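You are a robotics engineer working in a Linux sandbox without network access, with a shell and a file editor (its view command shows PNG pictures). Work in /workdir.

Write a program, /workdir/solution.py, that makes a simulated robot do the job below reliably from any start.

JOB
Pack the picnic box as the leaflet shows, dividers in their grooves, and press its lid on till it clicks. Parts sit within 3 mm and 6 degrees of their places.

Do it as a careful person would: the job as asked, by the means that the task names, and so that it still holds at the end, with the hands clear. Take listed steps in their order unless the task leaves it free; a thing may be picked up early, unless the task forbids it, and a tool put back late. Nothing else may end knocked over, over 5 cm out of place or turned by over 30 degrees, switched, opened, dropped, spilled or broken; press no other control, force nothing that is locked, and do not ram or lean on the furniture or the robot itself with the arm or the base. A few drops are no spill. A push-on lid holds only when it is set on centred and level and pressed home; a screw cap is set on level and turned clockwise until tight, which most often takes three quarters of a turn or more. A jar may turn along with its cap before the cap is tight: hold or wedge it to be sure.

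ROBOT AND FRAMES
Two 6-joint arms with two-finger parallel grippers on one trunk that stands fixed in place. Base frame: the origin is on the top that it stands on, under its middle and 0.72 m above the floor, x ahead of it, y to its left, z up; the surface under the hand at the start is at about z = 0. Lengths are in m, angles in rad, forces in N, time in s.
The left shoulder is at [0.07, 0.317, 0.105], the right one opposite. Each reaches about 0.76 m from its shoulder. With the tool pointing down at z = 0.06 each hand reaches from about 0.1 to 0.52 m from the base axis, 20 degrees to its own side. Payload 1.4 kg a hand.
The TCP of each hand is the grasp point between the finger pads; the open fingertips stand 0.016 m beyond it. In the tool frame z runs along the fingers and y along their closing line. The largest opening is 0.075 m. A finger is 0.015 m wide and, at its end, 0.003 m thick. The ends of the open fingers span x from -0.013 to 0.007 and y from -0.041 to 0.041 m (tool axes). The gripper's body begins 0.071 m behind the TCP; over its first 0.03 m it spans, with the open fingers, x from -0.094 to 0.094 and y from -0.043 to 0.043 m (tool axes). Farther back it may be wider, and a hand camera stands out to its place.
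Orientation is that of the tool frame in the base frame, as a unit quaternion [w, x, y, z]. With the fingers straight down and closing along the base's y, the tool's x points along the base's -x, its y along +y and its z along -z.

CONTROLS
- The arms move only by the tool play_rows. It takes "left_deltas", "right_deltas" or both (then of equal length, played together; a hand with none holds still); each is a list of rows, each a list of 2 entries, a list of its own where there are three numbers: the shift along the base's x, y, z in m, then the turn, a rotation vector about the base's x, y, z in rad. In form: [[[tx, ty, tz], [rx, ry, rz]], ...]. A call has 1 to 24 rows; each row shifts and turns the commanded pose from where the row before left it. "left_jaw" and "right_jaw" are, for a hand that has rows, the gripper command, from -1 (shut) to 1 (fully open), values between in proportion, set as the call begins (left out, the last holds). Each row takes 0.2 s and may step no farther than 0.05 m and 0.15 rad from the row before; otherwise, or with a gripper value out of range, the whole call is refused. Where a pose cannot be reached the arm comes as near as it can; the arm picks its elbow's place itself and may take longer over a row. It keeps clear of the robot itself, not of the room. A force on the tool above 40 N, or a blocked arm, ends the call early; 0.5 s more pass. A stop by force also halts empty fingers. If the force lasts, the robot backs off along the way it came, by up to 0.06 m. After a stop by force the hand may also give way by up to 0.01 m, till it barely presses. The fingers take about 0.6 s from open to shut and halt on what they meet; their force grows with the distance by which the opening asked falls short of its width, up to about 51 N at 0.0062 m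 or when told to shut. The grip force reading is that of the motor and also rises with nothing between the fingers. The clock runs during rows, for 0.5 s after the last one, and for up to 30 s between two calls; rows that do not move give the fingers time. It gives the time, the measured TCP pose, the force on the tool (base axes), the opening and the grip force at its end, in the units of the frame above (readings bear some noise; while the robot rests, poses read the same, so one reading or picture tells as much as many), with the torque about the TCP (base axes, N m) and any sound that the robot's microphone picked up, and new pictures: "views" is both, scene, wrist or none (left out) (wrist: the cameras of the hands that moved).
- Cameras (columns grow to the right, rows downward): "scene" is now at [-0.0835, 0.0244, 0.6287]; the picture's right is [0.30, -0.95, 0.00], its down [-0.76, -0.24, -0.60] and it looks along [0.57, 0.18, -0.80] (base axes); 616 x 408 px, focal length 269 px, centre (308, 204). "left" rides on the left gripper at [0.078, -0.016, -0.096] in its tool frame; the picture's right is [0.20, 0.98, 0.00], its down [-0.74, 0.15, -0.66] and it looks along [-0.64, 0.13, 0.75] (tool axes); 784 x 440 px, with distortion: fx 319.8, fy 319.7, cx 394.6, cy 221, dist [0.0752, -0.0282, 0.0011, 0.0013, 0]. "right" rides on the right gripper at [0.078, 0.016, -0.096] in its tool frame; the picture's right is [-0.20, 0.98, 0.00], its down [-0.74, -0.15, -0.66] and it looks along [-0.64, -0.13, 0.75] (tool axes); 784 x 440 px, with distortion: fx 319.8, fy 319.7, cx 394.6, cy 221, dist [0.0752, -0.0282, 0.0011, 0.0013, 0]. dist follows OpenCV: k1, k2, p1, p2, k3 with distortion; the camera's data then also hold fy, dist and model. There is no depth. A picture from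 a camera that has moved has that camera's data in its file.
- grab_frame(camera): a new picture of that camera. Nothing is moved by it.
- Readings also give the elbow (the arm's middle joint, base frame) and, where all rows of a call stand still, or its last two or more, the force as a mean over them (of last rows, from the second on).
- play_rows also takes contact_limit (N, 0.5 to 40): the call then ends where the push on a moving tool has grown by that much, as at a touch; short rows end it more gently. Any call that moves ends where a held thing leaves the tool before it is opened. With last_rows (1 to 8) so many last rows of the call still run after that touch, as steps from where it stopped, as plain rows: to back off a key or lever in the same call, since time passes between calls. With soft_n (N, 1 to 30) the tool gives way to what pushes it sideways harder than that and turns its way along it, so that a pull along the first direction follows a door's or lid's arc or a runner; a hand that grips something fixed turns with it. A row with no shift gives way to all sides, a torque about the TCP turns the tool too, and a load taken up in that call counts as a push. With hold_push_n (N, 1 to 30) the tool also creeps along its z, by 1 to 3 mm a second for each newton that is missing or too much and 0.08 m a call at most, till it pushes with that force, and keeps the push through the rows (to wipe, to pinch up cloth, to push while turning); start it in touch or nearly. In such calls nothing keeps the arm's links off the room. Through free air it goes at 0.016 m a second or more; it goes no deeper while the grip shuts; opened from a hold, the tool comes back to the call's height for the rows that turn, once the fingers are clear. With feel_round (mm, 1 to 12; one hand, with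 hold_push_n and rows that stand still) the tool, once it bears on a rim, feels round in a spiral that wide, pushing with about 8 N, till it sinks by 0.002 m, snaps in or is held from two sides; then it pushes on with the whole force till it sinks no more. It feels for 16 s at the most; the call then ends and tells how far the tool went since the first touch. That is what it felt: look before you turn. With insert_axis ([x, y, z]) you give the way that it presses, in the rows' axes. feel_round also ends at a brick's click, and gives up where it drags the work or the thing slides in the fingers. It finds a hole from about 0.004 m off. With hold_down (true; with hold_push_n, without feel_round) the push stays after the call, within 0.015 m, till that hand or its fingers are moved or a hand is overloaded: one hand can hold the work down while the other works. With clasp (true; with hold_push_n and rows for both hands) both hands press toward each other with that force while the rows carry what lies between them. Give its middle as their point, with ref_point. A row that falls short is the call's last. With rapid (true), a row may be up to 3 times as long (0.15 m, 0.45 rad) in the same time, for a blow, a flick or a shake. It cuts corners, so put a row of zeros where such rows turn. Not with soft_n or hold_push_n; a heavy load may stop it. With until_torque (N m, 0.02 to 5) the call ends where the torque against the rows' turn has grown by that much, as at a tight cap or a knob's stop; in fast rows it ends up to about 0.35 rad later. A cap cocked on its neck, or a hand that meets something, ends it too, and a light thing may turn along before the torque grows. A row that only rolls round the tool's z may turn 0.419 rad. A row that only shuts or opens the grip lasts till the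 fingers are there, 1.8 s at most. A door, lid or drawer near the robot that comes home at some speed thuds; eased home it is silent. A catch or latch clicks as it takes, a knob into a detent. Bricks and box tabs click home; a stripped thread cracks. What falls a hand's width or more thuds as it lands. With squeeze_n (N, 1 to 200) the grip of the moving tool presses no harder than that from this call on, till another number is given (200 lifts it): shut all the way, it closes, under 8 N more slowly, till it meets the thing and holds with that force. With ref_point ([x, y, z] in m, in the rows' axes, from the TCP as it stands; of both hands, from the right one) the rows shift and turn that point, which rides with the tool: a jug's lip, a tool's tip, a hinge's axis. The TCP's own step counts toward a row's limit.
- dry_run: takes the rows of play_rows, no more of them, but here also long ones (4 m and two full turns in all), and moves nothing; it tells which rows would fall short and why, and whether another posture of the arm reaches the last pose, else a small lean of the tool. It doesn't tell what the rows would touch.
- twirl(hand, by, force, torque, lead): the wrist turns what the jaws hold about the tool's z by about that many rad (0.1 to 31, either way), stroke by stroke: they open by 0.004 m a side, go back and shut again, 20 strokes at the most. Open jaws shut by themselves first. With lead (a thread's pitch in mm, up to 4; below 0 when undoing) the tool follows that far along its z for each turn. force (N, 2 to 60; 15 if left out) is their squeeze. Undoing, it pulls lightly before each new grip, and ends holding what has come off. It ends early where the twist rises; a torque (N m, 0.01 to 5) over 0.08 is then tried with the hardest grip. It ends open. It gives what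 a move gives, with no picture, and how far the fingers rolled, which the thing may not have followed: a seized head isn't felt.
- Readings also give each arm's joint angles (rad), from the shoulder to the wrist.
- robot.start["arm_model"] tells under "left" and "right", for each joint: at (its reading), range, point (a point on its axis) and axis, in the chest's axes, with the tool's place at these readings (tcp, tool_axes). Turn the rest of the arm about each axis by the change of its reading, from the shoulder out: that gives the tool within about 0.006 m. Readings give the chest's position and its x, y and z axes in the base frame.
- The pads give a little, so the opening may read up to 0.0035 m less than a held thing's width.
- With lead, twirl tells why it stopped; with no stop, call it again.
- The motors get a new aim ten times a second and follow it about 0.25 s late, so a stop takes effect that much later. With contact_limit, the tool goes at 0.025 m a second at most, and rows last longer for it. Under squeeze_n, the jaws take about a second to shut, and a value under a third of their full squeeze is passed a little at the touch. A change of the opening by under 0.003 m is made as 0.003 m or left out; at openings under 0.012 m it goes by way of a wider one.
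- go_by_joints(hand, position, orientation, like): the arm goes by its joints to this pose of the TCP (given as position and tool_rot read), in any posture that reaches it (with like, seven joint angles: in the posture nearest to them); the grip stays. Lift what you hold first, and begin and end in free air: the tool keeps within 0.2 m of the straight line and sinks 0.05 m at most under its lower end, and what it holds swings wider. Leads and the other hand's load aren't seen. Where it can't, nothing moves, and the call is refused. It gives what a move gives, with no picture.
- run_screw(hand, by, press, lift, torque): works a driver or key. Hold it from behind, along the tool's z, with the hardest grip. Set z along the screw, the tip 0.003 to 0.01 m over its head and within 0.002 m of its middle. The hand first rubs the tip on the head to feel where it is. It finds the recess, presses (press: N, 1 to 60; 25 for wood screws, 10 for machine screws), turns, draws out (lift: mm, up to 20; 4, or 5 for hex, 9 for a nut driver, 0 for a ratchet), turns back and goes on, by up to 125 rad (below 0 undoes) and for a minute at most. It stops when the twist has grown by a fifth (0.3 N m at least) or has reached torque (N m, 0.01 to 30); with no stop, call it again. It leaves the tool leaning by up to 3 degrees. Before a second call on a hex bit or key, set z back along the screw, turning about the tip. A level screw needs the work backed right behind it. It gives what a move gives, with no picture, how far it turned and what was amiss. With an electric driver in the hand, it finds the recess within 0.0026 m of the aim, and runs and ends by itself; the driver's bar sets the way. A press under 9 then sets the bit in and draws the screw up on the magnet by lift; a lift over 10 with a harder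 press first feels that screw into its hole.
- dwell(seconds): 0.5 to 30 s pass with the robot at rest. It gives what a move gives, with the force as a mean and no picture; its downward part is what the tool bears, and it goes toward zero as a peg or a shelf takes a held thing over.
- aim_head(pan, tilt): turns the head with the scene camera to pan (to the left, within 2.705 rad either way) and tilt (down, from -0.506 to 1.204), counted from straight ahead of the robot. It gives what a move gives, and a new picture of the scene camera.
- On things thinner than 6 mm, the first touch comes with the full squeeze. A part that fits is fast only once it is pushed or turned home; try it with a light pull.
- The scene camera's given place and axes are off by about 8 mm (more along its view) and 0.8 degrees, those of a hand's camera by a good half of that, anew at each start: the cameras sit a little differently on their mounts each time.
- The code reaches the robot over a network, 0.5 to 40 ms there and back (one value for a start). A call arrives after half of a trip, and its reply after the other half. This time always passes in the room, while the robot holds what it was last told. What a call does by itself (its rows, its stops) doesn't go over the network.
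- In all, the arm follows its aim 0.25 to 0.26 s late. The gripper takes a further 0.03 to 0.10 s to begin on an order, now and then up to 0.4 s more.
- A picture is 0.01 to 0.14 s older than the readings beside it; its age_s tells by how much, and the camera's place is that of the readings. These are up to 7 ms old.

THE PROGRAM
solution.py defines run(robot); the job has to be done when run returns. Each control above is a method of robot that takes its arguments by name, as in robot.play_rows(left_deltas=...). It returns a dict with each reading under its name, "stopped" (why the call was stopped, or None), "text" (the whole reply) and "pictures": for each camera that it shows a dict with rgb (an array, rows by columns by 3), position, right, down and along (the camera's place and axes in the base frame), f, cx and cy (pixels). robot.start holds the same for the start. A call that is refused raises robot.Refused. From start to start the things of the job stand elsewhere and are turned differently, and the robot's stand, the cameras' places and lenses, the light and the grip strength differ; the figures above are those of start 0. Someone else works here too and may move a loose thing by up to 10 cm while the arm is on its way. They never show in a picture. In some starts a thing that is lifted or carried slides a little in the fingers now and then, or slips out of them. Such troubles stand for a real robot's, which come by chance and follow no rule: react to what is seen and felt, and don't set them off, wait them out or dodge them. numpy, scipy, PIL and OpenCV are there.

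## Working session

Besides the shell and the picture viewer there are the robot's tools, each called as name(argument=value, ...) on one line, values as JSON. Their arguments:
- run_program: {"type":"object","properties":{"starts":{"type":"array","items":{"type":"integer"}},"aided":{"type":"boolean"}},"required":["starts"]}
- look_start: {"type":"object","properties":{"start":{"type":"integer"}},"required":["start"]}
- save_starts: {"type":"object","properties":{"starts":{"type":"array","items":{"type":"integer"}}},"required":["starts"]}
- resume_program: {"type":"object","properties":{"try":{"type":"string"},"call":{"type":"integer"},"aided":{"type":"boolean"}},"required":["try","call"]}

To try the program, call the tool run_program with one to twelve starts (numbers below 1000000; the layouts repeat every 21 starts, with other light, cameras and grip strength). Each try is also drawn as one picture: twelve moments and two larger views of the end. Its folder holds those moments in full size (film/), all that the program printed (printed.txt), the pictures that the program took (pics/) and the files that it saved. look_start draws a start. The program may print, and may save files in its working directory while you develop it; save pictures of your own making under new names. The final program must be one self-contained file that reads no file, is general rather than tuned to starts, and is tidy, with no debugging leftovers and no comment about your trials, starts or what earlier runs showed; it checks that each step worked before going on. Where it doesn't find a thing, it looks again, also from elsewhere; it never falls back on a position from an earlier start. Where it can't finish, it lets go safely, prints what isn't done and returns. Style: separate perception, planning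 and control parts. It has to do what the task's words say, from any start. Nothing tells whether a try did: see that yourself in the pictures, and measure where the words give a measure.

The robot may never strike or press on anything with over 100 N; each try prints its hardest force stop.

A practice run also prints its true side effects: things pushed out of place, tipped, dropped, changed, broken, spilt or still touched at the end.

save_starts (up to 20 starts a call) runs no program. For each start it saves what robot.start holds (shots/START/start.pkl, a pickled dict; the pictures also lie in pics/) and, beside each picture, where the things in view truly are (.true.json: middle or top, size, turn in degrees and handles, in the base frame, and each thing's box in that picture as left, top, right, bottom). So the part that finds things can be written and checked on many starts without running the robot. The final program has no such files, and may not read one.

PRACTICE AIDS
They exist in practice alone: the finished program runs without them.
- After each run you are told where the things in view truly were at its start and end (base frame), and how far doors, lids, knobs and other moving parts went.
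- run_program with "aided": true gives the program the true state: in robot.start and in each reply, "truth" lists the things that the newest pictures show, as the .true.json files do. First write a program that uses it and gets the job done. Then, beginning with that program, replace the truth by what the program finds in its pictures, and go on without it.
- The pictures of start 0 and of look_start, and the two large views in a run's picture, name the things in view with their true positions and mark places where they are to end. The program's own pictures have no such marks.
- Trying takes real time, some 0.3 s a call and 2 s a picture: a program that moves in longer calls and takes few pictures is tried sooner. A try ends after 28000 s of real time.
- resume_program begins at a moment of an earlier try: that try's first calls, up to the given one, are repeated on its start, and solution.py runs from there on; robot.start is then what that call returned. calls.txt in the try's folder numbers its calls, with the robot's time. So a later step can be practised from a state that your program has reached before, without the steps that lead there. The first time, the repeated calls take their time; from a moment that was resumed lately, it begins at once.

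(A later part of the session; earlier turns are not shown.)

View /workdir/v/a.png

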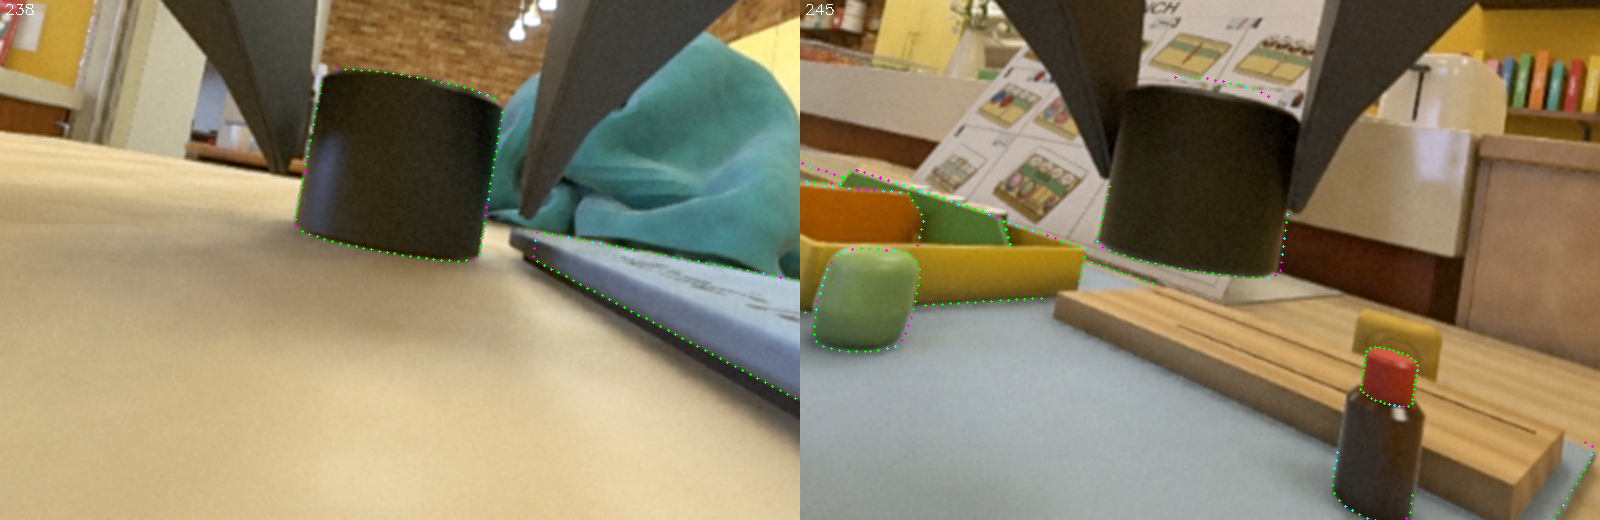

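```bash
cd /workdir && cat src/f_control.py
```

```text
# ======================================================================================
# Control: moving an arm
# ======================================================================================

class Setback(Exception):
    """A step did not work out and has to be begun again."""


class Slip(Setback):
    """The robot reports that the held thing has left the fingers; with soft food that is often a false alarm."""


class Arm:
    """Moves one hand, and passes on to the scene what the robot reports."""

    STRIDE, SWING, ROWS = 0.04, 0.14, 24
    STICTION = np.array([6, 7, 12, 10, 7, 6]) * 1e-3    # how far a joint's aim may stray before it follows
    SETTLING = (2.2, -1.6, 1.05, -0.5, 0)

    def __init__(self, robot, planner, hand):
        self.robot, self.planner, self.scene, self.hand = robot, planner, planner.scene, hand
        self.command, self.settled = hand.reading, 1
        self.snapped = False    # whether the lid has been heard to snap on while this hand held it

    def _length(self, step):
        return max(norm(step[:3]) / self.STRIDE, norm(step[3:]) / self.SWING)

    def _falls_short(self, reply):
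        return any(key.startswith(self.hand.name + " hand") for key in reply)

    def play(self, *readings, still=0, opening=None, **options):
        """Lead the arm through readings, a row or more for each."""
        name, rows = self.hand.name, []
        for start, end in zip((self.command, *readings), readings):
            step = step_between(start, end)
            count = int(self._length(step)) + 1
            rows += [(step / count).reshape(2, 3).tolist()] * count
        rows += [[[0, 0, 0], [0, 0, 0]]] * still
        if opening is not None:
            options[name + "_jaw"] = float(np.clip(2 * opening / OPEN - 1, -1, 1))
        for first in range(0, len(rows), self.ROWS):
            try:
                reply = self.robot.play_rows(**{name + "_deltas": rows[first:first + self.ROWS]}, **options)
            except self.robot.Refused as refusal:
                self.resume()
                raise Setback(str(refusal))
            self.scene.read(reply)
            self.snapped |= self.hand.held is self.scene.lid and any(word in reply.get("heard", "") for word in ("snap", "click"))
            log("HEARD", reply["heard"]) if "heard" in reply else 0  #DEV
            short = self._falls_short(reply)
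            if readings and (short or "force" in (reply["stopped"] or "")):
                self.planner.barred.append((self.hand, self.hand.truth(readings[-1])))
            if short or reply["stopped"]:
                log("STOP", reply["stopped"], [(k, v) for k, v in reply.items() if " hand" in k])  #DEV
                self.resume()
                reason = reply["stopped"] or "the arm does not reach there"
                raise Slip(reason) if "left the tool" in reason else Setback(reason)
        self.command = readings[-1] if readings else self.command

    def resume(self):
        """Go on from where the tool has got to."""
        self.command, self.settled = self.hand.reading, 0

    def _reading_for(self, pose):
        reading = self.hand.reading_for(pose)
        if self.hand.linkage.joints(reading)[2] < Linkage.BEND + 0.08:
            self.planner.barred.append((self.hand, pose))
            raise Setback("the arm would be overstretched")
        return reading

    def _rocked(self, reading, amount):
        """A reading with every joint rocked a little, in the way that shifts the fingertips least."""
        linkage = self.hand.linkage
        joints = linkage.joints(reading)
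        ways = np.array(list(itertools.product((1,), *[(1, -1)] * 4, (1,)))) * self.STICTION
        way = ways[norm((linkage.tool(joints + ways) - linkage.tool(joints))[:, :3, 3]).argmin()]
        rocked = (joints + amount * way).clip(np.minimum(linkage.LOW, joints), np.maximum(linkage.HIGH, joints))
        return linkage.tool(rocked) @ inverse(linkage.tool(joints)) @ reading

    def slide(self, *poses, settle=True, alarms=4, **options):
        """Go straight through true poses. Rocking the joints on the way keeps their friction from holding them back."""
        way = [self.command]
        for pose in poses:
            start, step = way[-1], step_between(way[-1], self._reading_for(pose))
            count = max(int(max(norm(step[:3]) / (9 * MM), norm(step[3:]) / 0.07)) + 1, min(len(poses), 2))
            way += [stepped(start, step * k / count) for k in range(1, count + 1)]
        amounts = [1.6 * (-1) ** k for k in range(len(way) - 2, 0, -1)] + list(self.SETTLING if settle else [0])
        try:
            self.play(*map(self._rocked, way[1:] + way[-1:] * len(self.SETTLING), amounts), **options)
        except Slip:
            held = self.hand.held
            if not (alarms and held and not held.kind.squeeze and self.holds(self.hand.girth)):
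                raise
            return self.slide(*poses, settle=settle, alarms=alarms - 1, **options)
        lag = step_between(self.command, self.hand.reading)
        log("   slide", lag * 1e3, self.hand.force)  #DEV
        if settle and (norm(lag[:3]) < 2.5 * MM or self.settled == 0):
            self.settled += 1
            self.command = stepped(self.command, lag / min(self.settled, 6))

    def miss(self, pose, lever=25 * MM):
        """How far the worst of the points within a lever's length of the pads is from where it should be."""
        step = step_between(self.hand.pose @ shift(*BITE), pose @ shift(*BITE))
        return max(norm(step[:3]), lever * norm(step[3:]))

    def steer(self, goal, tolerance, lever=25 * MM, rounds=3, watch=(), **options):
        """Slide to a goal, which each look refines, until the tool is seen within the tolerance of it."""
        for _ in range(rounds):
            self.slide(goal(), **options)
            self.look(*watch)
            log("   miss", step_between(self.hand.pose, goal()) * 1e3)  #DEV
            if self.miss(goal(), lever) < tolerance:
                return
        if self.miss(goal(), lever) > tolerance + 3 * MM:
            raise Setback("the hand does not get where it should")

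    def lowest(self, pose):
        """The height of the lowest point of the gripper, or of what it holds, at a tool pose."""
        return carry(pose, load_points(self.hand))[:, 2].min()

    def above(self, pose):
        """A pose raised clear of everything on the table, with the wrist bent no further than it can."""
        linkage = self.hand.linkage
        reading = self.hand.reading_for(raised(self.hand, pose, max(self.planner.cruise() - self.lowest(pose), 0)))
        joints = linkage.joints(reading)
        eased = np.r_[joints[:3], joints.clip(linkage.LOW + 0.03, linkage.HIGH - 0.03)[3:]]
        return self.hand.truth(linkage.tool(eased) @ inverse(linkage.tool(joints)) @ reading)

    def rise(self):
        if self.lowest(self.hand.pose) < self.planner.cruise() - 8 * MM:
            self.slide(self.above(self.hand.pose), settle=False)
        if self.lowest(self.hand.pose) < self.planner.cruise() - 14 * MM:
            self.resume()
            self.slide(self.above(self.hand.pose))

    def reaches(self, *poses):
        """Ask the robot whether it would travel to a true pose and slide on to others; if not, the last is barred."""
        self.rise()
        readings = [self.hand.reading_for(pose) for pose in poses]
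        way = [self.command, *self.planner.route(self.hand, self.hand.reading, readings[0])[5::5], *readings[1:]]
        rows = [step_between(start, end).reshape(2, 3).tolist() for start, end in zip(way, way[1:])]
        reply = self.robot.dry_run(**{self.hand.name + "_deltas": rows})
        if self._falls_short(reply):
            log("BARRED", reply["text"][:130])  #DEV
            self.planner.barred.append((self.hand, poses[-1]))
        return not self._falls_short(reply)

    def travel(self, pose, opening=None):
        """Go over everything on the table to a true pose."""
        self.rise()
        way, kept = self.planner.route(self.hand, self.hand.reading, self._reading_for(pose)), [self.command]
        for reading, after in zip(way[1:], way[2:]):
            turned = abs(self.hand.linkage.joints(after) - self.hand.linkage.joints(kept[-1]))[:3].max()
            if self._length(step_between(kept[-1], after)) >= 1 or turned > self.SWING:
                kept.append(reading)
        self.play(*kept[1:], way[-1], still=2, opening=opening)
        log("   travel", step_between(self.hand.pose, pose) * 1e3)  #DEV

    def look(self, *watch):
        """Take a picture, which has to show the watched things."""
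        self.scene.observe(self.hand.name, self.robot.grab_frame(camera=self.hand.name)["pictures"][self.hand.name])
        self.expect(*watch)

    def expect(self, *things):
        for thing in things:
            if not self.scene.shows(thing):
                if thing is not self.hand.held:
                    self.scene.lose(thing)
                raise Setback("the %s is not where it was" % thing.kind.name)

    def work_jaws(self, *readings, **order):
        """Give the fingers an order and time; food that gives in them is easily reported as gone, so that is ignored."""
        with contextlib.suppress(Setback):
            self.play(*readings, still=not readings, **order)

    def close(self, width, squeeze):
        """Shut the fingers on something of a width, with a force or else till it is slightly dented; tells if they hold it."""
        if squeeze:     # a hard grip stops short, so that it does not fling a thing that it slides off
            self.play(still=1, opening=max(width - 16 * MM, 0) * (squeeze > 20), squeeze_n=squeeze)
            return self.holds(width)
        start, force = max(self.hand.width, width + RUN_UPS[0]), 1
        for tries_left in range(3, -1, -1):
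            self.work_jaws(shift(z=0.2 * MM) @ self.command, self.command, opening=0, squeeze_n=force)
            dent = width - self.hand.width
            log(" nip", "%.1f" % ((start - width) * 1e3), force, "%.1f" % (dent * 1e3), self.hand.grip)  #DEV
            if dent > 1.5 * MM or not tries_left:
                break
            force = min(self.hand.grip + 0.6, 3) if dent < 0 and self.hand.grip > 1.3 else 1
            self.work_jaws(opening=start, squeeze_n=200)
        self.work_jaws(opening=self.hand.width + 0.2 * MM, squeeze_n=200)     # left shut, they would creep on
        return 1.5 * MM < dent < width / 3 or self.holds(width)

    def holds(self, width):
        """Whether the fingers bear on something of about this width."""
        forces = [self.hand.grip]
        while np.mean(forces) < 1.2 and len(forces) < 3:
            self.work_jaws()
            forces.append(self.hand.grip)
        log(" holds", self.hand.width * 1e3, width * 1e3, forces)  #DEV
        return np.mean(forces) > 0.5 and 0.5 * width < self.hand.width < 1.2 * width + 3 * MM


# ======================================================================================
# Control: the job
# ======================================================================================

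class Packer:
    """Packs the parts one by one, and checks each step by sight or touch."""

    ATTEMPTS = 12
    PRESSES = ((0, 19), (-2, 21), (2, 21), (0, 30))     # the lid's sidestep along the box in mm, and the force in N

    def __init__(self, robot):
        self.robot, self.scene = robot, Scene(robot.start)
        self.planner = Planner(self.scene)
        self.arms = {hand: Arm(robot, self.planner, hand) for hand in self.planner.hands}
        self.attempts, self.placings = Counter(), Counter()
        self.reviews, self.reviewed = 0, False
        self.since = 0      # the count of pictures when the last review began
        self.move, self.unseen, self.presses = None, 0, 0
        self.gaze = robot.start["head pan, tilt"]

    @property
    def closed(self):
        return any(arm.snapped for arm in self.arms.values())

    def run(self):
        self.scene.observe("scene", self.robot.start["pictures"]["scene"])
        self.finish()

    def finish(self):
        while (thing := self.upcoming()) and self.attempts[thing] < self.ATTEMPTS:
            checkpoint(self, thing)  #DEV
            self.attempts[thing] += 1
            try:
                self.advance(thing)
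            except (Setback, ValueError) as setback:
                log("ERROR", __import__("traceback").format_exc()) if isinstance(setback, ValueError) else 0  #DEV
                print("Setback with the %s: %s" % (thing.kind.name, setback))
                log("SETBACK", setback)  #DEV
        self.withdraw()
        undone = [t.kind.name for t in self.scene.parts if not t.packed or self.planner.misfit(t) > 1]
        undone += ["lid"] * (not self.closed)
        print("Not done: " + ", ".join(undone) if undone else "The box is packed and its lid has clicked home.")

    def leeway(self, thing):
        """The share of the tolerance that a part may use up: little at first, more once it has been set right."""
        return max(min(0.5 + 0.17 * self.placings[thing], 1.2), 0.83 * (self.reviews > 0))

    def upcoming(self):
        """The thing to deal with next; the box itself stands for a look at it from both sides."""
        scene = self.scene
        held = [hand.held for hand in self.arms if hand.held]
        if held or self.closed:
            return None if self.closed else held[0]
        part = self.planner.next_part()
        if not scene.box.sure or not (part or self.reviewed):
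            return scene.box
        return part or scene.lid

    def advance(self, thing):
        """Bring a thing one stage nearer to where it belongs."""
        self.steady()
        if thing is self.scene.box:
            return self.review()
        self.locate(self.scene.box)
        if not isinstance(thing.parent, Hand):
            self.locate(thing)
            packable = thing.parent is self.scene.box and thing.kind is not LID
            if packable and (self.verified(thing) or not self.mendable(thing)):
                log("PACKED", thing.kind.name, "%.2f" % self.planner.misfit(thing))  #DEV
                thing.packed = True
                if thing.kind in DIVIDERS and self.planner.misfit(thing) < 1:
                    self.scene.settle(thing, self.planner.place(thing))
                return
            if self.beyond_reach(thing):
                return self.haul() if thing.kind is LID else self.rake(thing)
            self.pick(thing)
            self.reviewed &= thing.kind is LID or self.reviews > 2
        self.scene.focus, arm = thing, self.arms[thing.parent]
        due = thing is (self.planner.next_part() or self.scene.lid) and self.move.spot is None and self.unseen < 2
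        if not (due and self.planner.set_down(arm.hand, self.planner.delivery(thing), self.move.width)):
            self.set_aside(arm)
        elif thing.kind in DIVIDERS:
            self.insert(arm)
        elif thing.kind is LID:
< truncated lines 288-365 >
...     self.inspect(thing.middle, thing.pose[:3, axis] if thing.kind in DIVIDERS else self.scene.box.pose[:3, axis])
        if thing.lost:
            raise Setback("it is not where it was put")
        return self.planner.misfit(thing) <= self.leeway(thing)

    def lookouts(self, thing):
        """Look ever more widely for a thing, pausing after each look."""
        yield
        if thing.parent:
            yield self.inspect(thing.middle, thing.pose[:3, 0])
        yield self.overview()
        if thing.known:
            yield self.inspect(thing.middle, distance=0.1)
        for hand, arm in self.arms.items():
            arm.travel(self.planner.parking(hand))
        for sideways, down in ((0, 0), (0.5, -0.15), (-0.6, 0), (0, 0.25)):
            yield self.overview(sideways, down)
        for point in self.planner.beats(thing):
            with contextlib.suppress(Setback):
                self.inspect(point, distance=0.1)
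            yield

    def locate(self, thing):
        """Find a thing and confirm it from close by."""
        self.scene.focus = thing
        for _ in self.lookouts(thing):
            if not thing.lost and not thing.sure:
                count = self.scene.count
                for axis in (0, 1):
                    if not (thing.sure or thing.lost):
                        self.inspect(thing.middle, np.zeros(3) if thing.kind.small and not axis else thing.pose[:3, axis])
                if thing.seen > count:
                    thing.sure = True
                else:
                    self.scene.refute(thing)
                    if thing.kind.small and self.planner.next_part() is not thing:
                        raise Setback("it was something else")
            if not thing.lost:
                return
        self.scene.phantoms.clear()
        self.scene.unsearched[:] = 1
        self.attempts[thing] += self.ATTEMPTS // 3
        raise Setback("the %s is not to be found" % thing.kind.name)

    # ---- taking -----------------------------------------------------------------------

    def approach(self, thing, strokes):
        """Hover over a thing, ready for the best grip on it as it is seen from there."""
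        prefer = None
        for _ in range(40):
            thing.reconsider()
            move = self.planner.choose(thing, prefer, strokes)
            if move is None:
                break
            arm, pose = self.arms[move.hand], thing.pose @ move.tool
            if prefer and prefer[0] is arm.hand and arm.miss(arm.above(pose), 0.06) < 25 * MM:
                if arm.reaches(arm.above(pose), pose):
                    return arm, move
                continue
            log("pick", thing.kind.name, move.hand.name, np.array(move.cost) * (1, 1e3), thing.middle * 1e3, "tilt %.0f" % (np.arccos(-(thing.pose @ move.tool)[2, 2]) / DEG), move.spot is None)  #DEV
            self.make_way(arm, thing.middle)
            if arm.reaches(arm.above(pose), pose):
                arm.travel(arm.above(pose), move.opening - 7 * MM * (not thing.kind.squeeze))
                arm.look(thing)
                prefer = move.hand, pose
        self.planner.barred.clear()
        thing.sure = False
        if thing is self.upcoming() and (other := self.planner.neighbour(thing)):
            self.pick(other) if other.sure and not other.lost else self.locate(other)
        raise Setback("no grip reaches it")

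    def pick(self, thing, strokes=None):
        arm, move = self.approach(thing, strokes)
        height = carry(thing.pose, thing.kind.points)[:, 2].max() + 7 * MM - arm.lowest(thing.pose @ move.tool)
        arm.steer(lambda: raised(arm.hand, thing.pose @ move.tool, np.clip(height, 10 * MM, 40 * MM)), 3 * MM,
                  watch=[thing], opening=move.opening)
        if thing.reconsider():
            raise Setback("it lies the other way round")
        arm.steer(lambda: thing.pose @ move.tool, 1.8 * MM)
        if not arm.close(move.width, thing.kind.squeeze):
            arm.play(still=3, opening=move.opening, squeeze_n=200)
            self.scene.lose(thing)
            raise Setback("the fingers did not close on it")
        self.scene.take(arm.hand, thing, inverse(move.tool), move.width)
        self.move, self.unseen = move, 0
        arm.rise()

    def beyond_reach(self, thing):
        """Whether a far thing is better drawn nearer first; gripping and drawing take turns if one of them fails."""
        excess, attempts = self.planner.remoteness(thing) - EASY_REACH, self.attempts[thing]
        if thing.kind is LID:
            return excess > 0.03 and attempts % 3 > 0 and self.planner.foothold() is not None
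        return thing.kind.small and excess > 0.015 and (attempts % 4 == 0 or self.planner.choose(thing) is None)

    def haul(self):
        """Draw the lid nearer with the fingertips pressed on its top."""
        lid, (hand, pose, way) = self.scene.lid, self.planner.foothold()
        arm, seen = self.arms[hand], lid.middle
        log("haul", way * 1e3, seen * 1e3)  #DEV
        self.make_way(arm, seen)
        if not arm.reaches(arm.above(pose), pose):
            raise Setback("the fingertips do not reach it")
        arm.travel(arm.above(pose), opening=0)
        arm.look(lid)
        arm.steer(lambda: raised(hand, shift(*lid.middle - seen) @ pose, 14 * MM), 3 * MM)
        pressed = shift(*lid.middle - seen - (0, 0, 6 * MM)) @ pose
        lid.put(shift(*0.75 * way) @ lid.pose, spread(np.array([20, 20, 2]), np.array([2, 2, 10])))
        lid.sure = False
        arm.slide(pressed, settle=False)
        arm.play(*[hand.reading_for(shift(*share * way) @ pressed) for share in np.linspace(0, 1, 8)], still=1)
        arm.rise()

    def rake(self, thing):
        """Draw a part nearer under the lid, which is then in hand and has to be set aside."""
        lid = self.scene.lid
        self.locate(lid)
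        strokes = self.planner.strokes(thing)
        if not strokes:
            raise Setback("it is out of reach")
        self.pick(lid, strokes)
        arm, stroke, seen = self.arms[lid.parent], self.move.stroke, thing.middle
        log("rake", len(stroke), stroke[0][:3, 3] * 1e3, stroke[-1][:3, 3] * 1e3)  #DEV
        goal, _ = self.bring(arm, lambda: shift(*(thing.middle - seen) * (1, 1, 0)) @ stroke[0], None)
        arm.steer(lambda: goal(shift(z=32 * MM)), 4 * MM, 0.1)
        arm.steer(goal, 3 * MM, 0.1)
        ways = [pose @ inverse(stroke[0]) for pose in stroke[1:]]
        poses = [way @ goal() for way in ways]
        thing.put(ways[-2] @ thing.pose, spread(np.array([10, 10, 3]), 8))
        thing.sure = False
        arm.slide(*poses, settle=False)
        arm.rise()

    # ---- setting down -----------------------------------------------------------------

    def bring(self, arm, target, parent):
        """Carry the held thing to above a target; gives a function for the tool's pose there, and the room it has."""
        thing = arm.hand.held

        def goal(offset=np.eye(4)):
            return target() @ choice[0] @ offset @ inverse(thing.local)

        self.make_way(arm, target()[:3, 3])
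        while choice := self.planner.set_down(arm.hand, target(), self.move.width):
            if arm.reaches(arm.above(goal()), goal()):
                break
        else:
            raise Setback("it cannot be set down as it is held")
        log("bring room", choice[1] * 1e3)  #DEV
        arm.travel(arm.above(goal()))
        arm.look(*[parent] * bool(parent))
        if not self.scene.shows(thing) and self.unseen < 2:
            self.unseen += 1
            raise Setback("it is not seen in the fingers")
        return goal, choice[1]

    def release(self, arm, parent, opening):
        thing = arm.hand.held
        opening = min(max(opening, arm.hand.width + 3.2 * MM), OPEN)
        arm.play(still=2, opening=opening)
        if arm.hand.girth + 3 * MM < arm.hand.width < opening - 2.5 * MM:     # the fingers are wedged in something
            arm.play(still=2, opening=arm.hand.width - 3 * MM)
        self.scene.leave(arm.hand, parent, self.planner.place(thing)[2, 3] if parent else self.scene.level(thing.middle))
        self.placings[thing] += parent is not None
        arm.rise()
        if thing.kind in DIVIDERS:
            arm = self.inspect(thing.middle, thing.pose[:3, 0])
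        else:
            arm.look()
        arm.expect(thing)
        log("DONE", thing.kind.name, "%.2f" % self.planner.misfit(thing), self.planner.error(thing))  #DEV

    def put(self, arm, target, parent):
        goal, room = self.bring(arm, target, parent)
        if parent is None and not self.planner.vacant(arm.hand.held, target()):
            raise Setback("something lies on the spot")
        thing = arm.hand.held
        cupped = parent and thing.kind in CAKES
        if parent:
            aside = np.zeros(3) if cupped else self.planner.entry(arm.hand, goal(), self.move.width)
            log("   entry", aside @ parent.pose[:3, :3] * 1e3)  #DEV
            arm.steer(lambda: shift(*aside + (0, 0, 35 * MM)) @ goal(), 1.2 * MM, watch=[parent])
            if aside.any():
                arm.steer(lambda: shift(*aside + (0, 0, 6 * MM)) @ goal(), 3 * MM, rounds=1)
        try:
            arm.steer(goal, (1.2 if parent else 2.5) * MM, rounds=2)
        except Setback:
            self.planner.barred += [(arm.hand, goal())] * (parent is None)
            raise
        if parent and thing.lost:
            self.unseen += 1
            raise Setback("it has shifted in the fingers")
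        self.release(arm, parent, self.move.width + 2 * np.clip(room, 1.2 * MM, (1.7 if cupped else 6) * MM))

    def set_aside(self, arm):
        """Set the held thing down on a free spot, to be taken again in a better grip."""
        spot, hand = self.move.spot, arm.hand
        if spot is None or not self.planner.vacant(hand.held, spot) or not self.planner.set_down(hand, spot, self.move.width):
            spot = self.move.spot = self.planner.refuge(hand, self.move.width)
        if spot is None:
            raise Setback("there is no free spot for it")
        self.put(arm, lambda: spot, None)

    def lower(self, arm):
        """Lower the held thing where it is until it touches, and let go."""
        with contextlib.suppress(Setback):
            arm.slide(shift(z=-arm.lowest(arm.hand.pose)) @ arm.hand.pose, settle=False, contact_limit=4)
        self.release(arm, None, OPEN)

    def square(self, arm):
        """Press the held divider on the box's floor in a light grip, so that it sits square in the fingers."""
        thing, box = arm.hand.held, self.scene.box
        ratings = [self.planner.set_down(arm.hand, pose, self.move.width) for pose in self.planner.stands(thing)]
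        side = np.argmin([rating[2] if rating else np.inf for rating in ratings])
        goal, _ = self.bring(arm, lambda: self.planner.stands(thing)[side], box)
        arm.steer(lambda: goal(shift(z=14 * MM)), 2 * MM, watch=[box])
        arm.slide(goal(shift(z=-3 * MM)), settle=False, opening=0, squeeze_n=5)
        arm.close(self.move.width, thing.kind.squeeze)
        arm.look()
        self.scene.seat(arm.hand, FLOOR)
        log("   seated", twist_of(arm.hand.held.local @ self.move.tool) * 1e3, arm.hand.force)  #DEV

    def insert(self, arm):
        """Feel the far end into its groove and push it home along the box, then feel the near end down into its own."""
        thing, box = arm.hand.held, self.scene.box
        self.square(arm)
        goal, _ = self.bring(arm, lambda: self.planner.place(thing), box)
        half, near = thing.kind.half[0], -np.sign((goal() @ thing.local)[:3, 0] @ box.pose[:3, :2].sum(1))

        def stage(height, back, dip=7, far_side=0, near_side=0):
            """The tool's pose for the near end's height, the far end's dip and either end's sidestep, in mm."""
            end = shift(near * half)
            slant = turn(2, near * (near_side - far_side) * MM / half / 2) @ turn(1, -near * dip * MM / half / 2)
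            return goal(shift(near * back * MM, near_side * MM, height * MM) @ end @ slant @ inverse(end))

        def offset():
            """How far the divider's middle is from its place, back towards the near end and up."""
            there = inverse(goal() @ thing.local) @ thing.pose
            return near * there[0, 3], there[2, 3]

        arm.steer(lambda: stage(34, 9), 1.5 * MM, half, watch=[box, thing])
        arm.steer(lambda: stage(25, 9), 0.9 * MM, half)
        for sway, home in ((1.2, 2.2), (2, 2.8), (3, 3.4)):
            first = 5 if thing.kind is LONG_DIVIDER else 7.5
            ways = zip((first, first - 1, first - 2, first - 3, first - 4, 0, -1), sway * np.array([0, 1, -1, 1, -1, 0.4, 0]))
            arm.slide(*[stage(25, back, 7, side, side / 2) for back, side in ways])
            self.scene.jostle()
            arm.look()
            log("   home", np.array(offset()) * 1e3, self.planner.error(thing))  #DEV
            if offset()[0] < home * MM:
                break
        else:
            raise Setback("it has not found its first groove")
        arm.steer(lambda: stage(24, -0.6, 5), 0.9 * MM, half, rounds=2)
        ways = zip((22, 21, 20, 19, 18, 15), (0, 1.2, -1.2, 1.8, -1.8, 0))
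        arm.slide(*[stage(height, -0.5, 2, 0, side) for height, side in ways])
        for _ in range(2):
            self.scene.jostle()
            arm.look()
            log("   in", np.array(offset()) * 1e3, self.planner.error(thing), arm.hand.force)  #DEV
            if arm.hand.force[2] > 6 and offset()[1] > 9 * MM:
                raise Setback("it has not found its second groove")
            arm.slide(stage(-1, 0, 0))
        self.release(arm, box, 15 * MM)

    def cover(self, arm):
        """Set the lid on, centred and level, and press it ever harder until it snaps."""
        lid, box = arm.hand.held, self.scene.box
        goal, _ = self.bring(arm, lambda: self.planner.place(lid), box)
        arm.steer(lambda: goal(shift(z=24 * MM)), 1.5 * MM, 0.1, watch=[box])
        arm.steer(lambda: goal(shift(z=13 * MM)), 1 * MM, 0.1)
        along, most = self.PRESSES[self.presses % len(self.PRESSES)]
        seat = goal(shift(along * MM))
        arm.slide(shift(z=2 * MM) @ seat)
        for depth in (3, 5, 7, 9, 12, 16, 20, 24):
            if not arm.snapped and arm.hand.force[2] < most:
                arm.play(arm.hand.reading_for(shift(z=-depth * MM) @ seat), still=2)
                log("   press", depth, arm.hand.force)  #DEV
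        arm.play(arm.hand.reading_for(shift(z=10 * MM * (not arm.snapped)) @ seat))
        if not arm.snapped:     # its rim may have shifted something, so the box is looked over again
            self.presses, self.reviewed = self.presses + 1, False
            self.scene.jostle()
            self.move.spot = self.planner.refuge(arm.hand, self.move.width)
            raise Setback("it has not snapped on")
        self.release(arm, box, self.move.width + 16 * MM)


def run(robot):
    Packer(robot).run()
```

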